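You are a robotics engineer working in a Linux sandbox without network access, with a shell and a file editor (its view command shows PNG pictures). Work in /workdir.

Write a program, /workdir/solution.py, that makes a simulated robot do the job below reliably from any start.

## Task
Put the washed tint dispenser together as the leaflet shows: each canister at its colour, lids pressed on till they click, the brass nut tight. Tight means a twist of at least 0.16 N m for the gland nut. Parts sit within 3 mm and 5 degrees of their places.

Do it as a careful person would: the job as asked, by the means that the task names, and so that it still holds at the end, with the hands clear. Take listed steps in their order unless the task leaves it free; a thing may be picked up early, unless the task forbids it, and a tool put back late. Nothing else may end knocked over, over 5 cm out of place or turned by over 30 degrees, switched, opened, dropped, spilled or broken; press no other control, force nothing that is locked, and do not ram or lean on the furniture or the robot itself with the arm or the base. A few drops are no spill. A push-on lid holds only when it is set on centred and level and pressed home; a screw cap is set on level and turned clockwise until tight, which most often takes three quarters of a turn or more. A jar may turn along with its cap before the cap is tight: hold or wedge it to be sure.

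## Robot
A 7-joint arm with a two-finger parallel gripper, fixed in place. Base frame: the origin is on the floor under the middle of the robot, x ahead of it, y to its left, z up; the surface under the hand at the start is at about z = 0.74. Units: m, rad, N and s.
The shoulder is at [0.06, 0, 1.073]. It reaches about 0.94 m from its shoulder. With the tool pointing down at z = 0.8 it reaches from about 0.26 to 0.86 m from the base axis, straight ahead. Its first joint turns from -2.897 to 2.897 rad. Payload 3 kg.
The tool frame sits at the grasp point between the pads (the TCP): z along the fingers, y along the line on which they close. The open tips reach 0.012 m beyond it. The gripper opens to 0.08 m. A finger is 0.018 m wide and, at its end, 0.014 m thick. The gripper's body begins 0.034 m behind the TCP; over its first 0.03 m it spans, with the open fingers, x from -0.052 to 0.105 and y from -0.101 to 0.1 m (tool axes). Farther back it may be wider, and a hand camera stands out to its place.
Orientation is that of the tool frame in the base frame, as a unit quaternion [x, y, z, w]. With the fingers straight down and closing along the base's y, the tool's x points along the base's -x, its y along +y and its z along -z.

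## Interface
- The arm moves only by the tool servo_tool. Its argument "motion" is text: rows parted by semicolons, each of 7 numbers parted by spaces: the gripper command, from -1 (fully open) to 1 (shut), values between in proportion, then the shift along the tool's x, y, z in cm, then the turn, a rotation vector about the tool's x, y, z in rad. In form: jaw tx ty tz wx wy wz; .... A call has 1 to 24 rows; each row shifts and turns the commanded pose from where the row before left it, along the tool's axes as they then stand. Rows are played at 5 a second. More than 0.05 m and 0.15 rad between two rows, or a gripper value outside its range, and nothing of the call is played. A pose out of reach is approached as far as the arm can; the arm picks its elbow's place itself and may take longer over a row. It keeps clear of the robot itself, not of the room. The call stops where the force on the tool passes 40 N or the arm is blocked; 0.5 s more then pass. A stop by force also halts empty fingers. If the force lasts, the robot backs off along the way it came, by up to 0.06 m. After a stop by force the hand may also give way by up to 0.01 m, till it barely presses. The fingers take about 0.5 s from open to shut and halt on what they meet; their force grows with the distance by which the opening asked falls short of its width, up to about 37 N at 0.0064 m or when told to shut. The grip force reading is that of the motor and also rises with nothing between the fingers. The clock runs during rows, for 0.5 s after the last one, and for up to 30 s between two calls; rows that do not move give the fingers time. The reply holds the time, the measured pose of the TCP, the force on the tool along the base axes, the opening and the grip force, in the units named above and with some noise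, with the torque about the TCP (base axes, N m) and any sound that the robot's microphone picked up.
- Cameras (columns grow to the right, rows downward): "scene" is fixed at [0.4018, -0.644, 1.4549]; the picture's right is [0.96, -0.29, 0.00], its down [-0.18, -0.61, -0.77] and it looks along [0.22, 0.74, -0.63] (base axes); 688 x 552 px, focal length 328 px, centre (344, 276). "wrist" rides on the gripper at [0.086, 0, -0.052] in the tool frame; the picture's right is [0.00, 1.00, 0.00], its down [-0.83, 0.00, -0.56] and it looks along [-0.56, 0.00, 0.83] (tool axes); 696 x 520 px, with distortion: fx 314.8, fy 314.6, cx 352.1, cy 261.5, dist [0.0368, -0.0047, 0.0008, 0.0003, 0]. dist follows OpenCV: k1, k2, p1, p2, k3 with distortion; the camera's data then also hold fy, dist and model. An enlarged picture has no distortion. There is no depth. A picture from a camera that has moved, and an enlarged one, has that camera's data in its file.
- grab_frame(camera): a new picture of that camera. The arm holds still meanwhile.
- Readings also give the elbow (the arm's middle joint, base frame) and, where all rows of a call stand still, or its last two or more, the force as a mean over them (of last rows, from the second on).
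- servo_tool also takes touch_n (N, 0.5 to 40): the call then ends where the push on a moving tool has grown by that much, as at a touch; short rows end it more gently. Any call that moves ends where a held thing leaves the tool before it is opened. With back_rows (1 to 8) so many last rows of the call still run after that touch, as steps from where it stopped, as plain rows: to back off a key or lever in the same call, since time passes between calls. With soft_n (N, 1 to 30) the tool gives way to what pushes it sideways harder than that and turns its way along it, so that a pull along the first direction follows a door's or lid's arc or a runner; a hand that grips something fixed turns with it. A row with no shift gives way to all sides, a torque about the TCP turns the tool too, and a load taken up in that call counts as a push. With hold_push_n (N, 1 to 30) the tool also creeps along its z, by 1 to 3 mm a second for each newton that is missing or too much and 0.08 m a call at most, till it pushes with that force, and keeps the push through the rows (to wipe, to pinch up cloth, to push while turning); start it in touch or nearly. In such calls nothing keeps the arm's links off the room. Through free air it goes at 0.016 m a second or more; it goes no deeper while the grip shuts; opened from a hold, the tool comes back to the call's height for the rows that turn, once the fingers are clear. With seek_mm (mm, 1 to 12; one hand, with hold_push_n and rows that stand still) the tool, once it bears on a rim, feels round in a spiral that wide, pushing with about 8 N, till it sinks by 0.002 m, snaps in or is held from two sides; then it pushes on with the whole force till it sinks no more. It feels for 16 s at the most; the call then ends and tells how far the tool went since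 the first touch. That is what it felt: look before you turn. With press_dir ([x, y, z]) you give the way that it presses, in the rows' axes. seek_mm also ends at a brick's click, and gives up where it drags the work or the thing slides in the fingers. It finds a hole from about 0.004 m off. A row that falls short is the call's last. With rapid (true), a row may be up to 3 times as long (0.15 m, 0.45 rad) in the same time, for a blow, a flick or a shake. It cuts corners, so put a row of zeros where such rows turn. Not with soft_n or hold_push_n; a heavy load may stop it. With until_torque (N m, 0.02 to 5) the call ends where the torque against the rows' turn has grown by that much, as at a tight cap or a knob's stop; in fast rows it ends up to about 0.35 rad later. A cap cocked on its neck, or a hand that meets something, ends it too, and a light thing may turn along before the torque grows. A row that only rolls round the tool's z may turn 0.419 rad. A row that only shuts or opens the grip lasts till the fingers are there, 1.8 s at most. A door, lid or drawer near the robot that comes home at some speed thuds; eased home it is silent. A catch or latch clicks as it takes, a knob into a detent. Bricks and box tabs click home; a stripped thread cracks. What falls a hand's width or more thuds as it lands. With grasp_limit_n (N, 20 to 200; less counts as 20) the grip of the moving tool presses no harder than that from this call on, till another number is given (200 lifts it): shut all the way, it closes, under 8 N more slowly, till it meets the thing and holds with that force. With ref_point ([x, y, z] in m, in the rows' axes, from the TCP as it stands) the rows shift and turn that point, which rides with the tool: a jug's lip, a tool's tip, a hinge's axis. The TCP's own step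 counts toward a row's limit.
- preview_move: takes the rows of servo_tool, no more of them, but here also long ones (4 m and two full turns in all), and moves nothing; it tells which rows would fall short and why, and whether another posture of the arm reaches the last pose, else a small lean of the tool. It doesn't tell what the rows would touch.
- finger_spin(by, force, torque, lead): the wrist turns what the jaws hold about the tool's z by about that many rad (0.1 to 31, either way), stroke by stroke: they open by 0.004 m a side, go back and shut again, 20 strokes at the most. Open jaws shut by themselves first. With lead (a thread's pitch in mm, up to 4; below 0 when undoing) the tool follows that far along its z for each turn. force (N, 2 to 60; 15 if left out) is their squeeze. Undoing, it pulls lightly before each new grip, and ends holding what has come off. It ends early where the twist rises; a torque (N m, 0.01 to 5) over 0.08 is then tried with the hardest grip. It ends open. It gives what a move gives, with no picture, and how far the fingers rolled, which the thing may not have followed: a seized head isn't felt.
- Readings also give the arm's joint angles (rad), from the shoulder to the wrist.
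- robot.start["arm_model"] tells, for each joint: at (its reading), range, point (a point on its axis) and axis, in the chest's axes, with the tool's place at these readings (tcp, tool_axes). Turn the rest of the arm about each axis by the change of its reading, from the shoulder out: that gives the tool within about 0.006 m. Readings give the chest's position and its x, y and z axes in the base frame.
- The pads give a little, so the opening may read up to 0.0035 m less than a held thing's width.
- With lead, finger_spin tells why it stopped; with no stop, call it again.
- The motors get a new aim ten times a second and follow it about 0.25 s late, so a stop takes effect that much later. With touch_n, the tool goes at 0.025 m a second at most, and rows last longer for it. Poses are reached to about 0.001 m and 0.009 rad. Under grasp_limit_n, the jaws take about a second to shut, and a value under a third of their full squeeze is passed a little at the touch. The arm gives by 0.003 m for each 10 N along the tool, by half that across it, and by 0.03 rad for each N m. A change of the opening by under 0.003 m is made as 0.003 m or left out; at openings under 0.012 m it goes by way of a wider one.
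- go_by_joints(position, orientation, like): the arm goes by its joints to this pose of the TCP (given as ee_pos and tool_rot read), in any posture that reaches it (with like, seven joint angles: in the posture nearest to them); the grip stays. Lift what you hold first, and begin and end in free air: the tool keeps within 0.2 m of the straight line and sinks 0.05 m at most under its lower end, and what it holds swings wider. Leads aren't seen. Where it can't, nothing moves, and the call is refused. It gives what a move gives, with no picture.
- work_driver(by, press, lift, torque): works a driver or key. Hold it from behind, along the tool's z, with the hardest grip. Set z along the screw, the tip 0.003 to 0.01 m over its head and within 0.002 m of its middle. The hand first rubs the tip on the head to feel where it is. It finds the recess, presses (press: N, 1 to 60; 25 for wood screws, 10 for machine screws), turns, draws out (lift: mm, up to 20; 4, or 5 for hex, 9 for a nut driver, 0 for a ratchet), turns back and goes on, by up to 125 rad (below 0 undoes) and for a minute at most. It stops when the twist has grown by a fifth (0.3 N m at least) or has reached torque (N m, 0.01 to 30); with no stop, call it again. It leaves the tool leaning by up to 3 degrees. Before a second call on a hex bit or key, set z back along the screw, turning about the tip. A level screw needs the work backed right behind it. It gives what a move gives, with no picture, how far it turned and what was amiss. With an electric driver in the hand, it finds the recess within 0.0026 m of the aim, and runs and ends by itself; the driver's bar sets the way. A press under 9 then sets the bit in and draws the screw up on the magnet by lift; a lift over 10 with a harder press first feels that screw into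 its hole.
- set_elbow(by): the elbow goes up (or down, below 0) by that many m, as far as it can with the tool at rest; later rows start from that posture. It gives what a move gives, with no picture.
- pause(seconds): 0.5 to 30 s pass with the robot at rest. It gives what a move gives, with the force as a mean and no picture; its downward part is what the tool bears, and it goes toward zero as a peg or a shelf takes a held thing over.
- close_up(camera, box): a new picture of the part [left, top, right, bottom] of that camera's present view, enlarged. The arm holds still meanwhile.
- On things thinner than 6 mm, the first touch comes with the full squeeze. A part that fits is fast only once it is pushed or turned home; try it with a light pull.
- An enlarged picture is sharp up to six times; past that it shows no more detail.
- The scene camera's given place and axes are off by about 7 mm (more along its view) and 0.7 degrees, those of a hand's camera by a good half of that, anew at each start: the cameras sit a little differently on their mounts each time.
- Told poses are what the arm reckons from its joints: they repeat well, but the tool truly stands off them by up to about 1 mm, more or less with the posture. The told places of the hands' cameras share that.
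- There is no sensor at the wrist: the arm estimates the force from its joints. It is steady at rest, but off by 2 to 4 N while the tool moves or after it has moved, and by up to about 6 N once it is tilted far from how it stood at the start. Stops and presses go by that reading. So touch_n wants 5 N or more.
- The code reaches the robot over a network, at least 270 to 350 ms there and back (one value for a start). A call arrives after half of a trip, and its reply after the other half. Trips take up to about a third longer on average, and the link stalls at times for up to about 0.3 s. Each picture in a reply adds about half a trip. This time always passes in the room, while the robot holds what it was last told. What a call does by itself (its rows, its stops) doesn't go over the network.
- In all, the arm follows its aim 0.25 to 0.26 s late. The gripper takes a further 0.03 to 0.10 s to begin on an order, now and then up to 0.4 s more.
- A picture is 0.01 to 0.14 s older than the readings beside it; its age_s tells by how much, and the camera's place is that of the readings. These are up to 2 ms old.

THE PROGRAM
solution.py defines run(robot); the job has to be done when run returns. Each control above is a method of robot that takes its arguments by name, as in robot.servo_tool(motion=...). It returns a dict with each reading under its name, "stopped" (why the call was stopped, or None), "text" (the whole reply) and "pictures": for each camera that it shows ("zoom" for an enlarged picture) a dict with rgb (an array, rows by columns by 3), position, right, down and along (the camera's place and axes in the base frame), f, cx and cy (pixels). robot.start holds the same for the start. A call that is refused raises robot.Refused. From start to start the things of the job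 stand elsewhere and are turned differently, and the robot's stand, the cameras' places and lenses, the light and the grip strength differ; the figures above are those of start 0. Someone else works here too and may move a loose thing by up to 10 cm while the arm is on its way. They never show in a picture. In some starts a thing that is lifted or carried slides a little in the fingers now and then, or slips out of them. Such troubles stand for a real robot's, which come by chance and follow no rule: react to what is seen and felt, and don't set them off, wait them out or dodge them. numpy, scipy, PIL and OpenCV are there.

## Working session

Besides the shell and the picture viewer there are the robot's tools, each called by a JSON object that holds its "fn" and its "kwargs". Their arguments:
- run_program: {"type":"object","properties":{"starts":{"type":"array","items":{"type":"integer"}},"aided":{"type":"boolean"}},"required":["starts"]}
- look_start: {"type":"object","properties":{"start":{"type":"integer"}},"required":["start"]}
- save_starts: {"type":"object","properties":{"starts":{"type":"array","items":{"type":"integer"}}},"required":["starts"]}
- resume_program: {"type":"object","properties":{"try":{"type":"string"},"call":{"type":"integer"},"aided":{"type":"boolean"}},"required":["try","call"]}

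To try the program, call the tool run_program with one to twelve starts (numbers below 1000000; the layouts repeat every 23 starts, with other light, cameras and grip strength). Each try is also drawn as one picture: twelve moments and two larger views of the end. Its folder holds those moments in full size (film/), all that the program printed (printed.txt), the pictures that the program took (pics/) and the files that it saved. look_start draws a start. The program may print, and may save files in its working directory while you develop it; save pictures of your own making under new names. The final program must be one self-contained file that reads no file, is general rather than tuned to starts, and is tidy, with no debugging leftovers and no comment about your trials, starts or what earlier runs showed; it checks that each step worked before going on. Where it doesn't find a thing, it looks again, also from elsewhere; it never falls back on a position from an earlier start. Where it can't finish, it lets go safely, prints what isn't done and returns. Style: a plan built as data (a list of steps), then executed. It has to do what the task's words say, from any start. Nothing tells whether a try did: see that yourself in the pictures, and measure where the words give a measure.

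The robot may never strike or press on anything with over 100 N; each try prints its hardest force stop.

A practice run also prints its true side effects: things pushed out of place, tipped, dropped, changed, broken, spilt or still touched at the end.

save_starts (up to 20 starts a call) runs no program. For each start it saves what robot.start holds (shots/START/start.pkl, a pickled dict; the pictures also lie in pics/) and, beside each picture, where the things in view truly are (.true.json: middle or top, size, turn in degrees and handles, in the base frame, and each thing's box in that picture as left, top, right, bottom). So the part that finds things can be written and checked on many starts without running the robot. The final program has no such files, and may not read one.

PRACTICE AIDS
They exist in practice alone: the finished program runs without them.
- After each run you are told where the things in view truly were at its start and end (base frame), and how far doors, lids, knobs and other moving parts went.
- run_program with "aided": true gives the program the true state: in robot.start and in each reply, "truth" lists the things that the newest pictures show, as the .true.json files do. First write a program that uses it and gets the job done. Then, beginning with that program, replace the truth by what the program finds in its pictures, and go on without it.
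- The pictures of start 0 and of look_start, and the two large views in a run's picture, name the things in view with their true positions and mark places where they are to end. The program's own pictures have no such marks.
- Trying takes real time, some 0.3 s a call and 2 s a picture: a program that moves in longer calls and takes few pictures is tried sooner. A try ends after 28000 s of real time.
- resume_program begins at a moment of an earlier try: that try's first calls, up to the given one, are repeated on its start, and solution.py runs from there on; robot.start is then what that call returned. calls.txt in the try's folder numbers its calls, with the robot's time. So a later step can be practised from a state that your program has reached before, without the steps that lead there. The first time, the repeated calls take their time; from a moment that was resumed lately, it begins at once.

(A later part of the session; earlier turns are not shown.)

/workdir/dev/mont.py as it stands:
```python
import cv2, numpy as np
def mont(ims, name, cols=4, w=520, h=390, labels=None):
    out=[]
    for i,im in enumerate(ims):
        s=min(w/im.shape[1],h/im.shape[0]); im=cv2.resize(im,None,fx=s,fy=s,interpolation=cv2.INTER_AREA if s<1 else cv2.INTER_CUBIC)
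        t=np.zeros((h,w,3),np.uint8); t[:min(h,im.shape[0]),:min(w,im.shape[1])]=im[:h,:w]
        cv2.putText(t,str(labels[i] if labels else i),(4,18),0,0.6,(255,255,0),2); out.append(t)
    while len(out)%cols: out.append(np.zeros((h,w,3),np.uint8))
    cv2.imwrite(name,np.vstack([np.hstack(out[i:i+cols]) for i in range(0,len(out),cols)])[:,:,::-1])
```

```bash
cd /workdir; cat src/e_bench.py
```

```text
# ---------------------------------------------------------------- what is known of the table

SEATS = {**RING_ALONG, 'barrel': BARREL_ALONG}
DECK_ALONG, DECK_HALF_WIDTH = (-0.182, 0.108), 0.04
SPOUT_END = 0.063
WORKPLACE = 0.47      # how far out in front of the dispenser the table is taken to go
STRAY_PROOF = 0.42    # share of the outline that has to show of a part out of its pose
CLOSE_VIEWS = ((-1.2, 0.0, 0.96), (0.0, 0.35, 0.97), (0.0, -0.35, 0.97), (1.2, 0.0, 0.96))    # turn, tilt, height
SURVEY = ([(along, 0.27, 0.0, -0.2) for along in np.linspace(-0.25, 0.3, 4)]                    # along, out, turn, tilt
          + [(along, 0.09, 0.0, -0.1) for along in np.linspace(0.36, -0.3, 7)]
          + [(along, -0.03, np.pi, -0.45) for along in np.linspace(-0.28, 0.38, 6)])


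class Bench:
    """The dispenser, the parts and the other things on the table, as the hand's camera finds them."""

    def __init__(self, arm):
        self.arm, self.mount = arm, np.zeros(7)
        self.parts, self.fixed, self.blocked = [], [], []
        self.origin = self.angle = self.grey = self.corner = self.clutter = None

    def spot(self, along, out=0.0, z=DECK):
        """A place by its distance along the row of rings and out in front of it."""
        return at_height(self.origin + along * heading(self.angle) + out * heading(self.angle + np.pi / 2), z)

    def along_and_out(self, point):
        return (point - self.origin) @ heading(self.angle), (point - self.origin) @ heading(self.angle + np.pi / 2)

    def look(self):
        readings = self.arm.read(self.arm.robot.pause(seconds=0.5))
        return View({**readings, **self.arm.robot.grab_frame(camera='wrist')}, self.mount)

    def look_from(self, point, turn, tilt):
        self.arm.travel(point, azimuth(point) + turn, tilt)
        return self.look()

    def look_at(self, point, turn, tilt, z):
        yaw = azimuth(point) + turn
        eye, sight = attitude(yaw, tilt) @ CAMERA_PLACE, attitude(yaw, tilt) @ CAMERA_SIGHT
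        self.arm.travel(point - eye + sight * (z + eye[2] - point[2]) / sight[2], yaw, tilt)
        return self.look()

    def find_dispenser(self):
        for way in (None, 0.0, 0.7, -0.7, 1.3, -1.3):
            view = View(self.arm.robot.start, self.mount) if way is None else self.look_from(0.42 * heading(way) + 1.12 * UP, 0, 0)
            _, centre, _ = spot_dispenser(view, (0.55, 0.1), 0.6)
            view = self.look_at(centre, 0, -0.1, 1.06)
            score, self.origin, self.angle = spot_dispenser(view, centre, 0.2)
            if score > 2:
                return view
        raise Trouble('the dispenser was not found')

    def survey(self):
        """Finds the dispenser, calibrates the camera on it, and maps the parts and whatever else stands about."""
        views = [self.find_dispenser()]
        views += [self.look_at(self.spot(-0.04), *pose) for pose in CLOSE_VIEWS]
        self.arm.travel(at_height(self.arm.aim, TRAVEL), self.arm.yaw, self.arm.tilt)
        views += [self.look_from(self.spot(along, out, 1.07), turn, tilt) for along, out, turn, tilt in SURVEY]
        self.digest(views)
        self.arm.height_error = self.mount[6]
        self.arm.read(self.arm.reply)
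        self.arm.aim_here()

    def digest(self, views):
        for _ in range(2):
            numbers, share = calibrate(views, self.origin, self.angle)
            self.origin, self.angle, self.mount = at_height(numbers, DECK), numbers[2], numbers[3:]
            for view in views:
                view.remount(self.mount)
        if share < 0.4:
            raise Trouble('the dispenser does not look as it should')
        plain = [self.spot(along, out) for along in (-0.125, -0.115) for out in (-0.025, -0.01, 0.01, 0.025)]
        self.grey = np.median([view.tint(plain) for view in views[:5]], 0)
        self.fixed = [(self.spot(along), 0.030, DECK + RING_HEIGHT) for along in RING_ALONG.values()]
        self.fixed += [(self.spot(BARREL_ALONG, out), 0.0045, DECK + 0.035) for out in np.linspace(0.015, SPOUT_END, 17)]
        self.fixed += [(self.spot(BARREL_ALONG), 0.0135, DECK + 0.07)]
        sighted = {(part.kind, *part.foot.round(2)): part for view in views for part in self.notice(view)}
        note('SURVEY', share, len(self.parts), len(sighted), *(f'{p.kind.name}{np.round(self.along_and_out(p.foot), 2)}' for p in self.parts if len(self.parts) != 11))
        columns = [*self.fixed, *(column for part in sighted.values() for column in part.columns())]
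        self.corner = self.origin[:2] - MAP_CELL * MAP_CELLS / 2
        heights = relief(views, columns, self.corner, MAP_CELLS, MAP_CELL)
        heights[(heights < TABLE + 0.008) | (heights < cv2.dilate(self.height_map(self.fixed), np.ones((7, 7))) + 0.02)] = 0
        heights = cv2.dilate(heights, np.ones((3, 3)))
        _, patch, sizes, _ = cv2.connectedComponentsWithStats(np.uint8(heights > 0))
        self.clutter = cv2.dilate(heights * (sizes[patch, cv2.CC_STAT_AREA] > 30), np.ones((3, 3)))

    def height_map(self, columns):
        """The deck and these columns as heights over the table's plan."""
        def cell(point):
            return tuple(np.int32(np.rint(16 * (point[:2] - self.corner) / MAP_CELL))[::-1])

        heights = np.zeros((MAP_CELLS, MAP_CELLS), np.float32)
        corners = [self.spot(along, side * DECK_HALF_WIDTH) for along, side in zip(np.repeat(DECK_ALONG, 2), (-1, 1, 1, -1))]
        cv2.fillPoly(heights, [np.array([cell(corner) for corner in corners])], DECK, shift=4)
        for middle, radius, top in sorted(columns, key=lambda column: column[2]):
            cv2.circle(heights, cell(middle), int(16 * radius / MAP_CELL), float(top), -1, shift=4)
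        return heights

    def room(self, without, seat=None):
        """The room for a hand that handles a part; at a seat, what stands in that seat is left out."""
        columns = [*self.fixed, *(column for part in self.parts if part is not without for column in part.columns())]
        heights = self.height_map([column for column in columns if seat is None or apart(column[0], seat) > 0.008])
        return Room(np.maximum(heights, self.clutter), self.corner)

    def free_spots(self, room):
        """The places in front of the dispenser that have most room round them."""
        spots = np.array([self.spot(along, out, TABLE) for along in np.arange(-0.15, 0.21, 0.05) for out in np.arange(0.15, 0.41, 0.05)])
        spots = spots[[0.36 < apart(spot, SHOULDER) < 0.68 and all(apart(spot, other) > 0.08 for other in self.blocked) for spot in spots]]
        free = np.minimum(room.free_round(spots), WORKPLACE - self.along_and_out(spots)[1])
        return [spots[index] for index in np.argsort(-free)[:5] if free[index] > 0.06]

    def on_deck(self, point):
        along, out = self.along_and_out(point)
        return DECK_ALONG[0] < along < DECK_ALONG[1] and abs(out) < DECK_HALF_WIDTH

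    def way_out(self, part):
        """The level shift that takes a part out from under the spout."""
        _, out = self.along_and_out(part.foot)
        away = part.foot - self.spot(BARREL_ALONG, min(out, SPOUT_END) - 0.002, part.foot[2])
        lack = max(radius for radius, *_ in part.kind.shape.drums) + 0.011 - np.linalg.norm(away)
        return away / np.linalg.norm(away) * max(lack, 0) * (out > 0)

    def screens(self, spot):
        """The known things that may hide one that stands at a spot."""
        return [piece for part in self.parts if 0.02 < apart(part.middle, spot) < 0.15 for piece in part.pieces()]

    def in_sight(self, view, part):
        """Whether a view ought to show a good deal of a part, and of its sign."""
        return all(len(outline(view, shape, part.foot, part.axes, self.screens(part.middle))[0]) > least
                   for shape, least in ((part.kind.shape, 60), (part.kind.sign or part.kind.shape, 45)))

    def locate(self, views, part):
        """A loose part as views show it near its place, and the share of its outline that was met."""
        def moved(numbers):
            *shift, turn, lean = np.pad(numbers, (0, 5 - len(numbers)))
            return Part(part.kind, part.foot + shift, way=part.way + turn, lean=part.lean + lean)

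        spread = (0.004, 0.004, 0.002, 0.05, 0.04) if part.on_side else (0.003, 0.003)
        numbers, share = fit(views, lambda numbers, _: moved(numbers).pieces(), np.zeros(len(spread)), spread,
                             (0.004, 0.004, *REACHES) if part.stray else REACHES, self.screens(part.middle))
        return moved(numbers), share

    def relocate(self, view, part):
        """As locate, but from several guesses for a part that may have rolled or whose two rims are easily mixed up."""
        reach = 0.005 if part.stray else 0.002 * part.kind.upturned
        nudges = [0, *(reach * heading(angle) for angle in range(6) if reach)]
        return max((self.locate([view], replace(part, foot=part.foot + nudge)) for nudge in nudges), key=lambda entry: entry[1])

    def orient(self, part):
        """Looks along a lying canister to tell its mouth from its bottom."""
        view = self.look_at(at_height(part.middle, TABLE), wrapped(2 * (part.way - azimuth(part.middle))) / 2, 0, TRAVEL)
        away, towards = sorted((part, part.reversed()), key=lambda guess: np.linalg.norm(guess.foot - view.eye))
        part.update(towards if self.relocate(view, towards)[0].gapes(view) else away)

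    def sign_share(self, views, part):
        sign, others = part.kind.sign or part.kind.shape, [*part.pieces(), *self.screens(part.middle)]
        return fit(views, lambda foot, _: [(sign, foot, part.axes)], part.foot, (1e-5,) * 3, (0.0006,), others)[1]

    def seen_at(self, part, view):
        """Where a view shows a part on its seat, at whatever height, or None."""
        around = [(Shape(((radius, 0, top - DECK),)), middle, EYE)
                  for middle, radius, top in self.fixed if apart(middle, part.foot) < 0.008]
        others = [*self.screens(part.foot), *around, (part.kind.guide, at_height(part.foot, DECK), EYE)]
        fits = [fit([view], lambda foot, _: [(part.kind.shape, foot, EYE)], part.foot + rise * UP, (0.002, 0.002, 0.003), others=others)
                for rise in (0, -0.003, 0.003, -0.006, 0.006)]
        foot, share = max(fits, key=lambda entry: entry[1] - 10 * abs(entry[0][2] - part.foot[2]))
        note('sits', share, foot - part.foot)
        return foot if share > 0.5 and apart(foot, part.foot) < 0.003 else None

    def sightings(self, part):
        """Where a part shows on its seat from one side after another."""
        return (self.seen_at(part, self.look_at(part.foot, turn, tilt, z)) for turn, tilt, z in CLOSE_VIEWS)

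    def standing(self, view, kinds):
        """The places where a view shows the marks of these kinds, as parts."""
        middle, maps = view.eye + 0.2 * view.axes[:, 2], {}
        for kind in kinds:
            z, radii, plain = kind.mark
            points = grid(middle, 0.24, TABLE + z)
            score = maps[kind.mark] = maps[kind.mark] if kind.mark in maps else roundness(view, points, radii)[0]
            for near in points[(score > 0.3) & (score == cv2.dilate(score, np.ones((15, 15))))]:
                tint = view.tint(near + circle(plain)) - self.grey
                if apart(tint, kind.tint) < kind.tint[2] and not self.on_deck(near):
                    yield Part.standing(kind, near)

    def lying(self, views, kind, spot, lean):
        """The different parts of this kind and lean that the edges near a spot trace best."""
        points, shifts, guesses = grid(spot, 0.15, Part.lying(kind, spot, 0, lean).middle[2]), np.arange(-34, 35, 2), []
        grains = [gaussian_filter(edge_grain(view, points)[0], 0.8) for view in views]
        for way in np.radians(np.arange(0, 360, 5)):
            piece = Part.lying(kind, spot, way, lean).pieces()[0]
            score = sum(likeness(view, *piece, points, grain, shifts) for view, grain in zip(views, grains)) / len(views)
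            shift = CELL * np.array([*shifts[list(np.unravel_index(score.argmax(), score.shape))], 0])
            guesses.append((score.max(), Part.lying(kind, spot + shift, way, lean)))
        best = []
        for score, part in sorted(guesses, key=lambda guess: -guess[0]):
            if score > 0.24 and all(apart(part.middle, other.middle) > 0.02 or np.cos(part.way - other.way) < 0 for other in best):
                best.append(part)
        return best[:6]

    def stray(self, views, kind):
        """The likeliest part of this kind that has fallen over or stands without its stand, or None."""
        def facing(spot):
            clear = (view for view in views if view.inside(view.project(spot)) and not behind_fingers(view, spot[None])[0])
            return sorted(clear, key=lambda view: apart(view.eye, spot))[:5]

        def rated(guesses):
            for guess in guesses:
                near = facing(guess.middle)
                if len(near) > 1 and room.free_round(guess.middle[None])[0] > 0:
                    part, share = self.locate(near, guess)
                    tint = (np.median([view.tint(part.back()) for view in near], 0) - self.grey) / FLANK_TINT
                    note('stray', part.middle, part.way, part.lean, share, self.sign_share(near, part), tint)
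                    if share > STRAY_PROOF and apart(tint, part.kind.tint) < part.kind.tint[2]:
                        yield share, part

        room = self.room(None)
        spots = [self.spot(along, out, TABLE) for along in np.arange(-0.35, 0.36, 0.1) for out in np.arange(-0.15, 0.46, 0.1)]
        found = list(rated(part for view in views if kind.stand for part in self.standing(view, [bare(kind)])))
        for lean in kind.fall.leans:
            if not any(share > 0.6 for share, _ in found):
                found += rated(part for spot in spots if facing(spot) for part in self.lying(facing(spot), bare(kind), spot, lean))
        return max(found, key=lambda entry: entry[0], default=(0, None))[1]

    def proven(self, view, part, share):
        kind = part.kind
        if part.stray:
            return share > STRAY_PROOF
        return (share > kind.proof and self.sign_share([view], part) > kind.sign_proof
                and (kind.shape is not CANISTER or part.gapes(view) != kind.upturned))

    def notice(self, view):
        """Brings the list of loose parts up to date with a view. Returns the parts that it shows."""
        due = [part for part in self.parts if not part.seat and apart(part.middle, view.eye) < 0.16 and self.in_sight(view, part)]
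        for part in due:
            part.doubt += 1
        guesses = [*self.standing(view, (*KINDS.values(), *UPTURNED)), *(part for part in self.parts if part.stray or part in due)]
        found = [(share, part) for part, share in (self.relocate(view, guess) for guess in guesses) if self.proven(view, part, share)]
        for _, part in sorted(found, key=lambda entry: (entry[1].kind.upturned, entry[0])):
            self.parts = [other for other in self.parts if other.seat or apart(other.middle, part.middle) > 0.03] + [part]
        self.parts = [part for part in self.parts if part.doubt < 2]
        return [part for _, part in found if part in self.parts]

    def search(self, kind):
        """Goes over the table again till a loose part of this kind shows, standing or else fallen."""
        views = []
        for along, out, turn, tilt in SURVEY:
            views.append(self.look_from(self.spot(along, out, 1.07), turn, tilt))
            if any(part.kind.name == kind.name for part in self.notice(views[-1])):
                return
        part = kind.fall and self.stray(views, kind)
        if not part:
            raise Trouble('it was not found')
        self.parts.append(part)
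```

```bash
cd /workdir; cat src/f_job.py
```

```text
# ---------------------------------------------------------------- the work

TILTS = np.linspace(-0.9, 0.8, 18)
TURNS = np.radians(np.arange(-97.5, 190, 7.5))
CLEAR = 0.95            # height of the grasp point at which the hand is over all that stands on the deck
CARRY = 0.915           # height of a carried part's foot
MOST_TILT = 1.05
LEAST_GAP = 0.0015
SEATED = 0.002          # how far over its place a part may stop
LID_HOME = 0.066        # height of a clicked lid over the deck
NUT_GRASP = 0.0805      # height of the grasp point over the deck for turning the nut, with the palm just over the rod
NUT_TIGHT = 0.060       # height of the tight nut over the deck
NUT_TORQUE = 0.25       # well over the twist asked for, since the arm only estimates it
MOST_TURN = 40.0
ATTEMPTS = 10
REMEDIES = ({'force': 10}, {'force': 10, 'seek_mm': 3}, {'force': 14, 'seek_mm': 3}, {'force': 20})
PLUNGER_REMEDIES = ({'force': 10, 'twist': 0.25}, {'force': 10, 'twist': -0.25}, {'force': 14, 'seek_mm': 3},
                    {'force': 20, 'twist': 0.25}, {'force': 25, 'twist': -0.25})


def carrying(height):
    """How high the grasp point travels with a part that it holds at this height."""
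    return max(CLEAR, CARRY + height)


def pinches(part, goal):
    """Where the fingers may close on a part that is to go to a goal: cost, height and skew."""
    if goal.lean:
        carries = part.kind.fall.carries
        return [(0.8 * abs(np.sin(2 * skew)) + 0.2 * abs(skew) + 10 * abs(height - carries[0][0]), height, skew + turn)
                for height, skew in carries for turn in (0, np.pi)]
    heights, turns = (part.kind.fall.grips, (0, np.pi)) if part.lean else (part.kind.grips, (0,))
    return [(0.1 * rank, height, turn) for rank, height in enumerate(heights) for turn in turns]


def best_yaw(room, skin, part, height, tilt, skew, way_out=np.zeros(3), shunned=()):
    """The cost and yaw of the best way for the hand to stand at a part, to take it out sideways and to rise with it."""
    points = part.grasp_point(height, tilt, skew) + np.outer((0, 0.5, 1) if way_out.any() else 0, way_out)
    top = at_height(points[-1], carrying(height))

    def cost(yaw):
        if not in_reach(top, yaw, tilt, nearest=0.215):
            return np.inf
        gap = min(room.gap(skin, point, yaw, tilt) for point in points)
        if gap < LEAST_GAP or (part.lean and part.meets(points[0] + skin @ attitude(yaw, tilt).T)):
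            return np.inf
        return (np.exp(-gap / 0.003) + 0.01 * abs(yaw - azimuth(top) - 0.5) + 0.4 * (not wrist_allows(points[0], yaw, tilt))
                + 1.5 * (not in_reach(top, yaw, tilt)) + sum(0.5 * np.cos(yaw - other) ** 8 for other in shunned))

    yaws = [yaw_at(top, part.way + skew)] if part.on_side else azimuth(top) + TURNS
    return min((cost(yaw), yaw) for yaw in yaws)


@dataclass(frozen=True)
class Grip:
    """A way to take a part and to put it at a goal."""
    cost: float
    goal: Part = None
    height: float = 0.0
    opening: float = 0.0
    tilt: float = 0.0
    skew: float = 0.0    # at a lying part, the hand's heading against the part's
    yaw: float = 0.0
    goal_yaw: float = 0.0
    dip: float = 0.0     # at the goal, by how much the hand tilts less than with the part upright

    def fits(self, width):
        """Whether shut jaws of this width have the part between them."""
        return self.goal.kind.width - 0.003 < width < self.goal.kind.span(self.skew) + 0.003


class Job:
    """The actions that the steps of the plan are made of. Each raises Trouble where it does not come out right."""

    def __init__(self, robot):
        self.arm = Arm(robot)
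        self.bench = Bench(self.arm)
        self.part = self.grip = self.hold = self.target = None
        self.shunned = []

    def choose_grip(self, part, goal, here, there):
        """The grip that leaves the hand most room, both where the part is and at its goal."""
        kind, best, way_out = part.kind, Grip(np.inf), self.bench.way_out(part)
        slacks = kind.fall.slacks if part.lean > goal.lean + 1 else (0.0,)
        ways = [(cost + 0.25 * tilt ** 2 * (1 + (tilt > 0)) + 0.06 * (spare < 0.01) + slack * (1 + 2 * goal.on_side),
                 tilt, height, spare, skew, slack)
                for tilt, (cost, height, skew), spare, slack in product(TILTS, pinches(part, goal), (0.014, 0.008), slacks)]
        for cost, tilt, height, spare, skew, slack in sorted(ways):
            dip = np.cos(skew) * (goal.lean + slack)
            goal_tilt = tilt + np.cos(skew) * part.lean - dip
            if cost < best.cost and abs(goal_tilt) < MOST_TILT:
                opening, parting = (min(kind.span(skew) + extra, FULL_OPENING) for extra in (spare, 0.008))
                pick, yaw = best_yaw(here, hand_points(opening), part, height, tilt, skew, way_out, self.shunned)
                if cost + pick < best.cost:
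                    put, goal_yaw = best_yaw(there, hand_points(parting), goal, height, goal_tilt, skew)
                    put += 0.5 * max(abs(goal_tilt) - TILTS[-1], 0)
                    if cost + pick + put < best.cost:
                        best = Grip(cost + pick + put, goal, height, opening, tilt, skew, yaw, goal_yaw, dip)
        return best

    def choose_move(self, part):
        """A grip that stands a part on a free spot, or else lays a fallen one there so that it can be stood up next."""
        def best(pairs):
            return min((self.choose_grip(*pair, room, room) for pair in pairs), key=lambda grip: grip.cost, default=Grip(np.inf))

        room, kind = self.bench.room(part), bare(part.kind)
        stands = [Part.standing(kind, spot) for spot in self.bench.free_spots(room)]
        grip = best((part, stand) for stand in stands)
        if part.lean and grip.cost > 0.8:
            beds = [(Part.lying(kind, stand.foot, azimuth(stand.foot) + turn, kind.fall.leans[0]), stand)
                    for stand in stands for turn in (0.5, 1.5)]
            other = best((part, bed) for bed, stand in beds if best([(bed, stand)]).cost < 0.7)
            grip = other if other.cost + 0.4 < grip.cost else grip
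        if part.kind.upturned and grip.cost > 1.2:
            other = best((part, Part.standing(part.kind, stand.foot)) for stand in stands)
            grip = other if other.cost + 0.8 < grip.cost else grip
        return grip

    def make_way(self, step, part):
        """Moves a part that cannot go straight to its seat, or else a neighbour that is in the way."""
        near = [other for other in self.bench.parts if not other.seat and apart(other.middle, part.middle) < 0.15]
        for other in sorted(near, key=lambda other: apart(other.middle, part.middle)):
            self.part, self.grip = other, self.choose_move(other)
            note('move', other.kind.name, other.middle, other.way, other.lean, self.grip.cost, self.grip.skew, self.grip.tilt, self.grip.height)
            if self.grip.cost < np.inf:
                for action in MOVE_ASIDE:
                    action(self, step)
                return
        raise Trouble('there is no room to take it')

    def loose(self, kind):
        return sorted((part for part in self.bench.parts if part.kind.name == kind.name and not part.seat),
                      key=lambda part: apart(part.foot, self.arm.place))

    def sight(self, kind):
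        """Looks down on a loose part of a kind, and returns it."""
        bench = self.bench
        for _ in range(4):
            if not self.loose(kind):
                bench.search(kind)
            expected = self.loose(kind)[0]
            shown = bench.notice(bench.look_at(at_height(expected.middle, TABLE), 0, -0.3, TRAVEL))
            for part in self.loose(kind):
                if part in shown and apart(part.middle, expected.middle) < 0.03:
                    if part.on_side and kind.shape is CANISTER:
                        bench.orient(part)
                    return part
            bench.parts = [part for part in bench.parts if part is not expected]
        raise Trouble('it was not found')

    def find(self, step):
        """Picks a part of the step's kind and a grip that takes it to its seat, making way for that where needed."""
        bench, kind = self.bench, KINDS[step.part]
        goal = Part(kind, bench.spot(SEATS[step.seat]) + kind.rest * UP, step.seat)
        for _ in range(5):
            part = self.sight(kind)
            if not part.lean:
                self.part, self.grip = part, self.choose_grip(part, goal, bench.room(part), bench.room(part, goal.foot))
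                if self.grip.cost < np.inf:
                    return
            self.make_way(step, part)
        raise Trouble('there is no room to take it')

    def follow(self, part):
        view = self.bench.look()
        seen, share = self.bench.relocate(view, part)
        note('locate', share, seen.foot - part.foot, seen.way - part.way, seen.lean)
        if share > 0.3:
            part.update(seen)
        elif self.bench.in_sight(view, part):
            self.shunned.append(self.grip.yaw)
            raise Trouble('it is no longer where it was')

    def take(self, step):
        """Comes down on the part, looking on the way that it is still there, and shuts the fingers on it."""
        arm, part, grip, kind = self.arm, self.part, self.grip, self.part.kind
        point = part.grasp_point(grip.height, grip.tilt, grip.skew)
        arm.opening = grip.opening
        arm.travel(at_height(point, TRAVEL), grip.yaw, grip.tilt)
        arm.move(at_height(point, CLEAR), grip.yaw, grip.tilt)
        for floor, pace in ((max(top for *_, top in part.columns()) + 0.025, 0.005), (TABLE, 0.003)):
            self.follow(part)
            point = part.grasp_point(grip.height, grip.tilt, grip.skew)
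            arm.shift(at_height(point - arm.place, -0.004))
            if not arm.sink(arm.place[2] - max(point[2], floor), pace):
                self.shunned.append(grip.yaw)
                raise Trouble('the hand touched something near it')
        if not grip.fits(arm.grip(0)):
            raise Trouble('the fingers did not close on it')
        tilt = np.arcsin(-arm.axes[2, 0]) + np.cos(grip.skew) * part.lean
        self.hold = Hold(kind, (part.foot - arm.place) @ arm.axes @ attitude(0, tilt).T, tilt)
        note('gripped', arm.width, self.hold)

    def lift(self, step):
        arm, bench, part = self.arm, self.bench, self.part
        bench.parts.remove(part)
        if part.kind.stand:
            bench.fixed.append((part.foot, 0.024, TABLE + 0.03))
        way_out, free = bench.way_out(part), 0.034 if part.kind.stand else 0.008
        if way_out.any():
            arm.rise(arm.aim[2] + free)
            arm.move(arm.aim + way_out, step=0.005)
        arm.rise(carrying(self.grip.height))
        if not self.grip.goal.lean:
            self.watch_hold()
        along, out = bench.along_and_out(part.foot)
        if out < -0.02:
            arm.travel(bench.spot(along, 0, arm.aim[2]), arm.yaw, arm.tilt, 0.02)

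    def set_down(self, step):
        """Sets the held part on the table at the grip's goal, and lets go."""
        arm, grip, goal = self.arm, self.grip, self.grip.goal
        tilt = self.hold.tilt - grip.dip
        point = goal.foot - self.hold.pose(np.zeros(3), attitude(grip.goal_yaw, tilt))[1]
        arm.travel(at_height(point, carrying(grip.height)), grip.goal_yaw, tilt, 0.02)
        arm.move(at_height(point, CLEAR), grip.goal_yaw, tilt, 0.02)
        arm.shift(at_height(point - arm.place, -0.004))
        arm.sink(arm.place[2] - point[2] + 0.002, 0.004)
        note('set down', goal.middle, goal.way, goal.lean, self.held_foot() - goal.foot, arm.reply['force'], arm.reply['joint angles'])
        if not grip.fits(arm.width):
            raise Trouble('it slipped out of the fingers')
        if arm.place[2] - point[2] > 0.015:
            self.bench.blocked.append(goal.middle)
            raise Trouble('something is in the way of setting it down')
        arm.grip(arm.width + 0.008)
        self.hold = None
        self.bench.parts.append(goal)
        self.withdraw()

    def put_aside(self, step):
        """Sets the held part down on a free spot instead of at the grip's goal."""
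        grip, room = self.grip, self.bench.room(None)
        kind, skin, tilt = grip.goal.kind, hand_points(grip.opening), self.hold.tilt - grip.dip
        goals = [Part.lying(bare(kind) if kind.stand else kind, spot, azimuth(spot) + 0.5 - grip.skew, grip.goal.lean)
                 for spot in self.bench.free_spots(room)]
        cost, yaw, goal = min(((*best_yaw(room, skin, goal, grip.height, tilt, grip.skew), goal) for goal in goals),
                              key=lambda way: way[0], default=(np.inf, 0, None))
        if cost == np.inf:
            raise Trouble('there is no room to set it down')
        self.grip = replace(grip, goal=goal, goal_yaw=yaw)
        self.arm.rise(carrying(grip.height))
        self.set_down(step)

    def watch_hold(self):
        """A view with the held part's place in it, which follows any slide in the fingers."""
        view = self.bench.look()
        if not self.grip.fits(view.width):
            raise Trouble('it slipped out of the fingers')
        self.hold = self.hold.refitted(view)
        view.held = [self.hold.pose(view.tool, view.tool_axes)]
        return view

    def held_foot(self):
        return self.hold.pose(self.arm.place, self.arm.axes)[1]

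    def height_over(self, level):
        """How far the held part's foot is over a level of its seat."""
        return self.held_foot()[2] - self.target[2] - level

    def line_up(self, step):
        """Looks at the held part and its seat together, and brings the one just over the other."""
        arm, kind, yaw, views = self.arm, self.hold.kind, self.grip.goal_yaw, []
        self.target = self.bench.spot(SEATS[step.seat])
        arm.travel(at_height(self.target, carrying(self.grip.height)), yaw, self.hold.tilt, 0.02)
        for rise in (0.035, 0.009):
            foot = self.target + (kind.mouth + rise) * UP
            arm.move(foot - Rotation.from_rotvec(yaw * UP).apply(self.hold.offset), yaw, self.hold.tilt, 0.02)
            views.append(self.watch_hold())
            self.target, _ = fit(views, lambda foot, _: [(kind.guide, foot, EYE)], at_height(self.target, DECK),
                                 (0.002, 0.002, 0.0005), others=self.bench.screens(self.target))
            note('target', _, self.target - self.bench.spot(SEATS[step.seat]))
        self.home_in(kind.mouth)

    def home_in(self, level):
        """Steps down to just over a level, each step taking out a part of the miss: the joints stick if they are only nudged."""
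        for count in range(10):
            miss, spare = self.target - self.held_foot(), self.height_over(level) - 0.002
            if (np.hypot(*miss[:2]) < 0.0003 and spare < 0.001) or self.arm.place[2] - self.arm.aim[2] > 0.003:
                break
            self.arm.shift(at_height(miss * (0.6 if count else 1), -np.clip(spare, 0, 0.002)))
        note('miss', count, self.target - self.held_foot())

    def lower(self, step):
        """Lets the part down into its seat. Where it sticks it is pushed, and where it bears on a rim it feels for the hole."""
        arm, kind = self.arm, self.hold.kind
        if kind.rim < kind.mouth and arm.sink(self.height_over(kind.rim) - 0.008, 0.002):
            self.home_in(kind.rim)
        for remedy in PLUNGER_REMEDIES if kind.shape is PLUNGER else REMEDIES:
            arm.sink(self.height_over(kind.rest) + 0.0015, 0.002)
            note('lower', self.height_over(kind.rest), self.target - self.held_foot(), arm.reply['force'])
            if self.height_over(kind.rest) > SEATED:
                arm.push(**remedy)
                note('REMEDY', remedy, self.height_over(kind.rest), self.target - self.held_foot(), arm.reply['stopped'])
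            if self.height_over(kind.rest) < SEATED or 'snap' in arm.heard:
                return
        if self.height_over(kind.rest) > (0.0045 if kind.shape is NUT else 0.003):
            raise Trouble('it would not go in')

    def release(self, step):
        kind = self.hold.kind
        self.arm.grip(kind.width + 0.008)
        self.part, self.hold = Part(kind, self.target + kind.rest * UP, step.seat), None
        self.bench.parts.append(self.part)

    def press(self, step):
        """Presses the lid home with a fingertip on either side of the shaft."""
        arm, top = self.arm, self.part.foot + self.part.kind.height * UP
        corner = attitude(arm.yaw, arm.tilt) @ [0.009 * np.sign(round(arm.tilt, 1)), 0, 0.012]
        arm.rise(top[2] + 0.02)
        arm.opening = 0.026
        arm.shift(top - corner + 0.004 * UP - arm.place, 0.004)
        arm.sink(0.006, 0.002)
        for force in (18, 26, 34):
            if 'snap' not in arm.heard:
                arm.push(force)
                note('press', force, arm.heard, arm.place + corner - top, arm.reply['force'], arm.reply['stopped'])
        if 'snap' not in arm.heard:
            raise Trouble('it did not click')
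        self.part.foot = self.target + LID_HOME * UP

    def choose_swing(self, point):
        """The tilt at which the hand can turn farthest round the nut, and the yaws from and to which it does."""
        room, skin, swings = self.bench.room(self.part, point), hand_points(self.part.kind.width + 0.008), []
        for tilt in TILTS:
            low = None
            for yaw in azimuth(point) + np.arange(*YAW_RANGE, 0.05):
                free = room.gap(skin, point, yaw, tilt) > 0.005 and in_reach(at_height(point, 0.93), yaw, tilt)
                low = (yaw if low is None else low) if free else None
                if free and yaw - low > 0.3:
                    swings.append((yaw - low - 4 * abs(tilt), tilt, (yaw + low) / 2, min((yaw - low) / 2, 0.95)))
        if not swings:
            raise Trouble('there is no room to turn it')
        _, tilt, middle, half = max(swings)
        return tilt, middle + half, middle - half

    def screw(self, step):
        """Turns the nut down stroke by stroke, till the twist has stopped several strokes in a row."""
        arm, point, width = self.arm, self.target + NUT_GRASP * UP, self.part.kind.width
        tilt, start, end = self.choose_swing(point)
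        note('swing', tilt, start - azimuth(point), end - azimuth(point))
        arm.rise(0.93)
        arm.opening = width + 0.008
        arm.travel(at_height(point, 0.93), start, tilt)
        arm.move(at_height(point, 0.93), start, tilt)
        arm.shift(at_height(point - arm.place, -0.004))
        if not arm.sink(arm.place[2] - point[2], 0.003):
            raise Trouble('the hand touched something near it')
        turned, stops = 0.0, 0
        while stops < 4:
            if turned > MOST_TURN:
                raise Trouble('it does not get tight')
            arm.move(point, start, tilt)
            arm.shift(point - arm.place)
            if abs(arm.grip(0) - width) > 0.003:
                raise Trouble('the fingers did not close on it')
            arm.play(arm.rows_to(arm.aim, end, tilt, 1, 0.1), until_torque=NUT_TORQUE)
            stops = stops + 1 if 'torque' in str(arm.reply['stopped']) else 0
            turned += max(start - arm.yaw, 0.1)
            note('stroke', turned, stops, arm.width, arm.reply['gripper_force'], arm.place - point, arm.reply['force'], arm.reply['ft_torque'])
            arm.grip(width + 0.008)
        self.part.foot = self.target + NUT_TIGHT * UP

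    def check(self, step):
        """Rises from the part, and sees that it sits at its place."""
        arm, bench, part = self.arm, self.bench, self.part
        arm.rise(max(0.93, part.foot[2] + part.kind.height + 0.03))
        arm.grip(FULL_OPENING)
        first = bench.seen_at(part, bench.look())
        self.withdraw()
        if not any(foot is not None and abs(foot[2] - part.foot[2]) < 0.003 for foot in chain([first], bench.sightings(part))):
            raise Trouble('it does not sit at its place')

    def withdraw(self):
        self.arm.rise(CLEAR)
        self.arm.move(drawn_in(at_height(self.arm.aim, TRAVEL), self.arm.yaw, self.arm.tilt), step=0.045)

    def recover(self, step, attempt):
        """Gets clear after a trouble, and sees where the part is. Returns the action to go on from."""
        arm, bench, kind = self.arm, self.bench, KINDS[step.part]
        if self.hold and self.grip.fits(arm.grip(0)):
            if self.grip.goal.seat and attempt % 2:
                arm.rise(carrying(self.grip.height))
                return step.actions.index(Job.line_up)
            self.put_aside(step)
            return 0
        if arm.opening == 0 and arm.width > 0.003:
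            arm.grip(arm.width + 0.008)
        self.hold = None
        self.withdraw()
        arm.grip(FULL_OPENING)
        bench.notice(bench.look_at(at_height(arm.place, TABLE), 0, -0.3, TRAVEL))
        bench.parts = [part for part in bench.parts if (part.kind.name, part.seat) != (kind.name, step.seat)]
        if self.target is not None:
            self.part = Part(kind, self.target + kind.rest * UP, step.seat)
            if any(foot is not None for foot in bench.sightings(self.part)):
                bench.parts.append(self.part)
                return step.actions.index(Job.release) + 1
        return 0

    def do(self, step):
        self.target, self.shunned, self.arm.heard = None, [], ''
        for attempt in range(ATTEMPTS):
            try:
                for action in step.actions[self.recover(step, attempt) if attempt else 0:]:
                    action(self, step)
                return
            except Trouble as trouble:
                print(f'{step}: {trouble}')
                note('TROUBLE', trouble, self.arm.place)
        raise Trouble('it failed again and again')

    def let_go(self, step):
        """Sets down what the hand still holds, and gets clear."""
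        if self.hold and self.arm.width > 0.003:
            self.put_aside(step)
        self.arm.grip(self.arm.width + 0.008)
        self.withdraw()


@dataclass(frozen=True)
class Step:
    part: str
    seat: str
    actions: tuple

    def __str__(self):
        return f'{self.part} ({self.seat} seat)'


MOVE_ASIDE = (Job.take, Job.lift, Job.set_down)
PUT_IN = (Job.find, Job.take, Job.lift, Job.line_up, Job.lower, Job.release)
PLAN = [
    *(Step(f'{colour} canister', colour, (*PUT_IN, Job.check)) for colour in RING_ALONG),
    *(Step('paddle', colour, (*PUT_IN, Job.check)) for colour in RING_ALONG),
    *(Step('lid', colour, (*PUT_IN, Job.press, Job.check)) for colour in RING_ALONG),
    Step('plunger', 'barrel', (*PUT_IN, Job.check)),
    Step('nut', 'barrel', (*PUT_IN, Job.screw, Job.check)),
]


def run(robot):
    job, left = Job(robot), list(PLAN)
    try:
        job.bench.survey()
        while left:
            job.do(left[0])
            left.pop(0)
    except (Trouble, robot.Refused) as trouble:
        print(f'Stopped: {trouble}. Not done: {", ".join(map(str, left))}.')
        try:
            job.let_go(left[0])
        except (Trouble, robot.Refused) as further:
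            print(f'The hand is not clear: {further}.')
```

```bash
cd /workdir; cat build.sh dev/go.sh dev/t24.py; ls dev | head -120; sed -n 1,80p dev/common.py 2>/dev/null; cat runs/059_start57/printed.txt; ls runs/059_start57/pics | grep png | tr '\n' ' ' | cut -c1-3000
```

```text
#!/bin/sh
cd /workdir
if [ "$1" = final ]; then cat src/*.py | grep -v '^ *note(' > solution.py; else cat src/*.py dev/hooks.py > solution.py; fi
python -m py_compile solution.py && wc -l solution.py
#!/bin/sh
cd /workdir; n=$1; shift
cat src/*.py dev/off.py > /tmp/x$n.py; sed '/^if __name__/,$d' dev/t5.py >> /tmp/x$n.py; cat dev/t$n.py >> /tmp/x$n.py; python /tmp/x$n.py "$@"
def note(*a):
    if a[0]=='stray' and a[4]>0.40: print('     ',a[1].round(3),'%.2f %.2f share %.2f sign %.2f'%a[2:6],a[6].round(2))
for run,name,call in [a.split(':') for a in sys.argv[1:]]:
    T=Try(run); B,_=T.bench(int(call)); V=[T.view(i) for i in T.frames if i<int(call)][-17:]; t=time.time()
    p=B.stray(V,KINDS[name.replace('_',' ')]); print(run,name,'%.0fs'%(time.time()-t),p and (p.middle.round(3),round(p.way,2),round(p.lean,2)),flush=True)
b1.py
ba.py
cal.pkl
cloud10.pkl
cloud13.pkl
cloud16.pkl
cloud2.pkl
cloud3.pkl
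cloud6.pkl
d1.py
d2.py
d3.py
d4.py
e1.py
e2.py
e3.py
e4.py
e5.py
e6.py
e7.py
e8.py
ed.py
final_059.py
go.sh
hooks.py
lib0.py
m1.py
m2.py
m3.py
mont.py
off.py
pic.py
r1.py
r2.py
r3.py
r4.py
r5.py
r6.py
r7.py
resume.py
rows.pkl
s1.py
s2.py
s3.py
s4.py
s5.py
s6.py
s7.py
show.py
src_032
src_036
src_042
src_043
src_048
src_056
src_057
src_059
sum.sh
t1.py
t10.py
t11.py
t12.py
t13.py
t14.py
t15.py
t16.py
t17.py
t18.py
t19.py
t2.py
t20.py
t21.py
t22.py
t23.py
t24.py
t25.py
t26.py
t27.py
t28.py
t29.py
t3.py
t30.py
t31.py
t32.py
t33.py
t34.py
t35.py
t36.py
t37.py
t38.py
t39.py
t3b.py
t4.py
t40.py
t41.py
t42.py
t43.py
t44.py
t45.py
t5.py
t6.py
t7.py
t8.py
t9.py
vis0.py
yellow canister (yellow seat): it is no longer where it was
paddle (yellow seat): it slipped out of the fingers
paddle (blue seat): it slipped out of the fingers
paddle (blue seat): it was not found
paddle (blue seat): it was not found
paddle (blue seat): it was not found
paddle (blue seat): it was not found
paddle (blue seat): it was not found
paddle (blue seat): it was not found
paddle (blue seat): it was not found
paddle (blue seat): it was not found
paddle (blue seat): it was not found
Stopped: it failed again and again. Not done: paddle (blue seat), lid (red seat), lid (yellow seat), lid (blue seat), plunger (barrel seat), nut (barrel seat).
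000_scene.png 000_wrist.png 003_wrist.png 007_wrist.png 011_wrist.png 015_wrist.png 019_wrist.png 025_wrist.png 028_wrist.png 032_wrist.png 036_wrist.png 039_wrist.png 043_wrist.png 047_wrist.png 050_wrist.png 054_wrist.png 057_wrist.png 061_wrist.png 067_wrist.png 072_wrist.png 076_wrist.png 079_wrist.png 083_wrist.png 086_wrist.png 093_wrist.png 098_wrist.png 1000_wrist.png 1004_wrist.png 1007_wrist.png 1010_wrist.png 1013_wrist.png 1016_wrist.png 1019_wrist.png 1025_wrist.png 1028_wrist.png 1031_wrist.png 1034_wrist.png 1037_wrist.png 103_wrist.png 1040_wrist.png 110_wrist.png 115_wrist.png 118_wrist.png 128_wrist.png 134_wrist.png 140_wrist.png 145_wrist.png 153_wrist.png 156_wrist.png 160_wrist.png 166_wrist.png 171_wrist.png 177_wrist.png 185_wrist.png 189_wrist.png 205_wrist.png 211_wrist.png 216_wrist.png 220_wrist.png 227_wrist.png 231_wrist.png 234_wrist.png 251_wrist.png 256_wrist.png 260_wrist.png 265_wrist.png 271_wrist.png 275_wrist.png 279_wrist.png 297_wrist.png 302_wrist.png 306_wrist.png 311_wrist.png 322_wrist.png 327_wrist.png 331_wrist.png 335_wrist.png 341_wrist.png 346_wrist.png 349_wrist.png 359_wrist.png 365_wrist.png 368_wrist.png 372_wrist.png 375_wrist.png 378_wrist.png 382_wrist.png 385_wrist.png 388_wrist.png 391_wrist.png 394_wrist.png 397_wrist.png 402_wrist.png 407_wrist.png 410_wrist.png 413_wrist.png 416_wrist.png 419_wrist.png 426_wrist.png 431_wrist.png 436_wrist.png 449_wrist.png 452_wrist.png 455_wrist.png 458_wrist.png 462_wrist.png 467_wrist.png 470_wrist.png 473_wrist.png 476_wrist.png 479_wrist.png 482_wrist.png 485_wrist.png 490_wrist.png 494_wrist.png 497_wrist.png 501_wrist.png 504_wrist.png 507_wrist.png 517_wrist.png 522_wrist.png 525_wrist.png 528_wrist.png 532_wrist.png 537_wrist.png 540_wrist.png 543_wrist.png 546_wrist.png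 549_wrist.png 552_wrist.png 555_wrist.png 560_wrist.png 563_wrist.png 566_wrist.png 571_wrist.png 574_wrist.png 577_wrist.png 587_wrist.png 592_wrist.png 595_wrist.png 599_wrist.png 602_wrist.png 605_wrist.png 608_wrist.png 611_wrist.png 614_wrist.png 618_wrist.png 621_wrist.png 624_wrist.png 629_wrist.png 633_wrist.png 636_wrist.png 639_wrist.png 642_wrist.png 645_wrist.png 654_wrist.png 659_wrist.png 662_wrist.png 665_wrist.png 668_wrist.png 671_wrist.png 674_wrist.png 677_wrist.png 680_wrist.png 683_wrist.png 687_wrist.png 690_wrist.png 696_wrist.png 699_wrist.png 702_wrist.png 705_wrist.png 708_wrist.png 711_wrist.png 720_wrist.png 725_wrist.png 728_wrist.png 731_wrist.png 735_wrist.png 738_wrist.png 741_wrist.png 744_wrist.png 747_wrist.png 750_wrist.png 753_wrist.png 757_wrist.png 763_wrist.png 766_wrist.png 769_wrist.png 772_wrist.png 775_wrist.png 778_wrist.png 787_wrist.png 792_wrist.png 795_wrist.png 798_wrist.png 801_wrist.png 804_wrist.png 807_wrist.png 810_wrist.png 813_wrist.png 816_wrist.png 819_wrist.png 822_wrist.png 829_wrist.png 832_wrist.png 835_wrist.png 838_wrist.png 841_wrist.png 844_wrist.png 852_wrist.png 858_wrist.png 861_wrist.png 864_wrist.png 867_w
```

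```bash
cd /workdir; cat dev/off.py; sed '/^if __name__/,$d' dev/t5.py; cat dev/t42.py; sed -n 360,455p runs/059_start57/calls.txt | cut -c1-110; ls runs/059_start57; nproc
```

```text
import glob, json, sys, time, os
sys.path.insert(0,'/workdir/dev')
from mont import mont
np.set_printoptions(precision=4, suppress=True, linewidth=170)
def load(path):
    pic=json.load(open(path[:-4]+'.json')); pic['rgb']=cv2.imread(path)[:,:,::-1].copy(); return pic
CAMERA_AXES = np.array([[0.0, -0.827, -0.5622], [1.0, 0.0, 0.0], [0.0, -0.5622, 0.827]])
def fake(pic,width):
    A=Rotation.from_matrix(np.c_[pic['right'],pic['down'],pic['along']]@CAMERA_AXES.T)
    return {'pictures':{'wrist':pic},'ee_pos':pic['position']-A.apply(CAMERA_PLACE),'tool_rot':A.as_quat(),'gripper_width':width}
def views_of(run,mount=np.zeros(7),width=0.08):
    out=[]
    for f in sorted(glob.glob(run+'/pics/*_wrist.png')):
        pic=load(f); v=View(fake(pic,width),mount); v.rgb=pic['rgb']; v.name=os.path.basename(f); out.append(v)
    return out
def truth_of(s):
    out={}
    for c in ('scene','wrist'):
        for t in json.load(open(f'/workdir/shots/{s%23}/pics/000_{c}.true.json'))['things']: out[(t['name'],tuple(t['centre']))]=t
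    return list(out.values())
def draw(v,pieces,im=None,others=(),k=1):
    im=cv2.resize(v.rgb,None,fx=k,fy=k,interpolation=cv2.INTER_CUBIC) if im is None else im
    for shape,foot,axes in pieces:
        P,T=outline(v,shape,foot,axes,others)
        for u in v.project(foot+P@axes.T): cv2.circle(im,tuple(np.int32(np.round(((u+0.5)*k-0.5)*16))),14,(0,255,0),-1,cv2.LINE_AA,4)
    return im
RUNS={int(r.split('start')[1]):r for r in sorted(glob.glob('/workdir/runs/02[01]_*'))}
import pickle
class Try:
    def __init__(s,run):
        s.dir=glob.glob(f'/workdir/runs/{run}')[0]; d=pickle.load(open(s.dir+'/log.pkl','rb')); s.R=d['replies']; s.S=[(*e[:4],pickle.loads(e[4])) for e in d['state']]; s.b=d['bench']
        if len(s.b['mount'])==6: s.b['mount']=np.r_[s.b['mount'],s.b['origin'][2]-DECK]
        s.frames=[i for i,r in enumerate(s.R) if r[0]=='grab_frame']; s.files=dict(zip(s.frames,sorted((f for f in glob.glob(s.dir+'/pics/*_wrist.png') if '/000_' not in f),key=lambda f:int(os.path.basename(f).split('_')[0]))[-len(s.frames):]))
    def reading(s,i):
        while 'ee_pos' not in s.R[i][2]: i-=1
        return s.R[i][2]
    def view(s,i):
        pic=load(s.files[i]); v=View({**s.reading(i),'pictures':{'wrist':pic}},s.b['mount']); v.rgb=pic['rgb']; return v
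    def bench(s,call):
        B=Bench(None); B.__dict__.update(s.b); B.clutter=B.clutter.astype(np.float32)
        st=[e for e in s.S if e[0]<=call][-1][4]; B.parts=[Part(KINDS[n],f,seat) for n,f,seat in st['parts']]; return B,st
def note(*a): pass
NAMES={'red tint canister':'red canister','yellow tint canister':'yellow canister','blue tint canister':'blue canister','stirring paddle':'paddle','canister lid':'lid','pump plunger':'plunger','gland nut':'nut'}
def disp(s):
    st=pickle.load(open(f'shots/{s}/start.pkl','rb')); v=View(st,np.zeros(7))
    sc,o,a=spot_dispenser(v,(0.6,0.15),0.55); a=np.round(a/(np.pi/4))*np.pi/4
    if abs(a-np.pi/2)<0.1: o=np.array([0.7147+np.round((o[0]-0.71)/0.1)*0.1,-0.1635+np.round((o[1]+0.1635)/0.05)*0.05,0])
    elif abs(a)<0.1: o=np.array([0.5865,-0.0155,0])
    else:
        u,w=heading(a),heading(a+np.pi/2); r=np.array([0.656,0.4956,0]); d=at_height(o,0)-r; o=r+u*np.round(d@u/0.05)*0.05+w*np.round((d@w-0.004)/0.05)*0.05
    return at_height(o,DECK),a,st
def ideal(s):
    o,a,st=disp(s)
    class R: start=st
    J=Job(R); B=J.bench; B.origin,B.angle=o,a; B.corner=o[:2]-MAP_CELL*MAP_CELLS/2
    B.fixed=[(B.spot(x),0.030,DECK+RING_HEIGHT) for x in RING_ALONG.values()]+[(B.spot(BARREL_ALONG,out),0.0045,DECK+0.035) for out in np.linspace(0.015,SPOUT_END,17)]+[(B.spot(BARREL_ALONG),0.0135,DECK+0.07)]
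    B.clutter=B.height_map([(B.spot(0.3685,0.06*k-0.005),0.012,0.877 if k<2 else 0.822) for k in range(4)]+[(B.spot(x,-0.12-d),0.006,TABLE+d*2.2) for x in np.arange(-0.2,0.13,0.008) for d in np.arange(0,0.12,0.008)])
    B.clutter[B.clutter==np.float32(DECK)]=0
    B.parts=[Part.standing(KINDS[NAMES[t['name']]],t['centre']) for t in truth_of(s) if t['name'] in NAMES]
    return J,B
from multiprocessing import Pool
import collections
def one(run):
    T = Try(run); B = Bench(None); B.__dict__.update(T.b); B.parts = []
    for i in T.frames:
        if 3 < i < T.S[0][0]: B.notice(T.view(i))
    c = collections.Counter((p.kind.name, p.kind.upturned) for p in B.parts)
    return run, len(B.parts), [(k, n) for k, n in c.items() if n != (3 if k[0] in ('lid', 'paddle') else 1) or k[1]]
for r in Pool(2).map(one, sys.argv[1:]): print(r)
360 593.7 s servo_tool
361 595.3 s go_by_joints
362 596.6 s pause
363 596.9 s grab_frame
364 599.5 s servo_tool
365 600.8 s pause
366 601.1 s grab_frame
367 603.5 s servo_tool
368 604.8 s pause
369 605.1 s grab_frame
370 607.3 s servo_tool
371 608.6 s pause
372 608.9 s grab_frame
373 611.2 s servo_tool
374 612.5 s pause
375 612.7 s grab_frame
376 646.1 s servo_tool
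377 649.1 s servo_tool
378 652.1 s servo_tool
379 654.0 s go_by_joints
380 655.2 s pause
381 655.5 s grab_frame
382 659.4 s servo_tool
383 662.0 s servo_tool
384 663.5 s servo_tool
385 664.8 s pause
386 665.1 s grab_frame
387 666.7 s servo_tool
388 672.3 s servo_tool
389 674.3 s servo_tool
390 675.6 s pause
391 675.9 s grab_frame
392 677.5 s servo_tool
393 681.9 s servo_tool
394 683.3 s servo_tool
395 684.8 s servo_tool
396 686.0 s servo_tool
397 687.6 s servo_tool
398 688.8 s servo_tool
399 690.4 s servo_tool
400 693.0 s servo_tool
401 695.6 s servo_tool
402 696.9 s pause
403 697.1 s grab_frame
404 699.5 s servo_tool
405 700.8 s pause
406 701.1 s grab_frame
407 703.6 s servo_tool
408 704.9 s pause
409 705.1 s grab_frame
410 707.5 s servo_tool
411 708.8 s pause
412 709.1 s grab_frame
413 712.4 s servo_tool
414 714.8 s go_by_joints
415 716.0 s pause
416 716.3 s grab_frame
417 719.0 s servo_tool
418 720.7 s go_by_joints
419 722.0 s pause
420 722.3 s grab_frame
421 724.9 s servo_tool
422 726.2 s pause
423 726.5 s grab_frame
424 728.8 s servo_tool
425 730.1 s pause
426 730.4 s grab_frame
427 732.6 s servo_tool
428 733.9 s pause
429 734.1 s grab_frame
430 736.3 s servo_tool
431 737.6 s pause
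432 737.9 s grab_frame
433 740.1 s servo_tool
434 741.4 s pause
435 741.6 s grab_frame
436 743.6 s servo_tool
437 744.9 s pause
438 745.2 s grab_frame
439 748.7 s servo_tool
440 751.5 s servo_tool
441 754.6 s servo_tool
442 755.9 s pause
443 756.1 s grab_frame
444 758.3 s servo_tool
445 759.6 s pause
446 759.9 s grab_frame
447 763.0 s servo_tool
448 764.3 s pause
449 764.6 s grab_frame
450 767.1 s servo_tool
451 769.4 s go_by_joints
452 770.7 s pause
453 771.0 s grab_frame
454 773.3 s servo_tool
455 774.5 s pause
calls.txt
film
film.png
pics
printed.txt
solution.py
2
```

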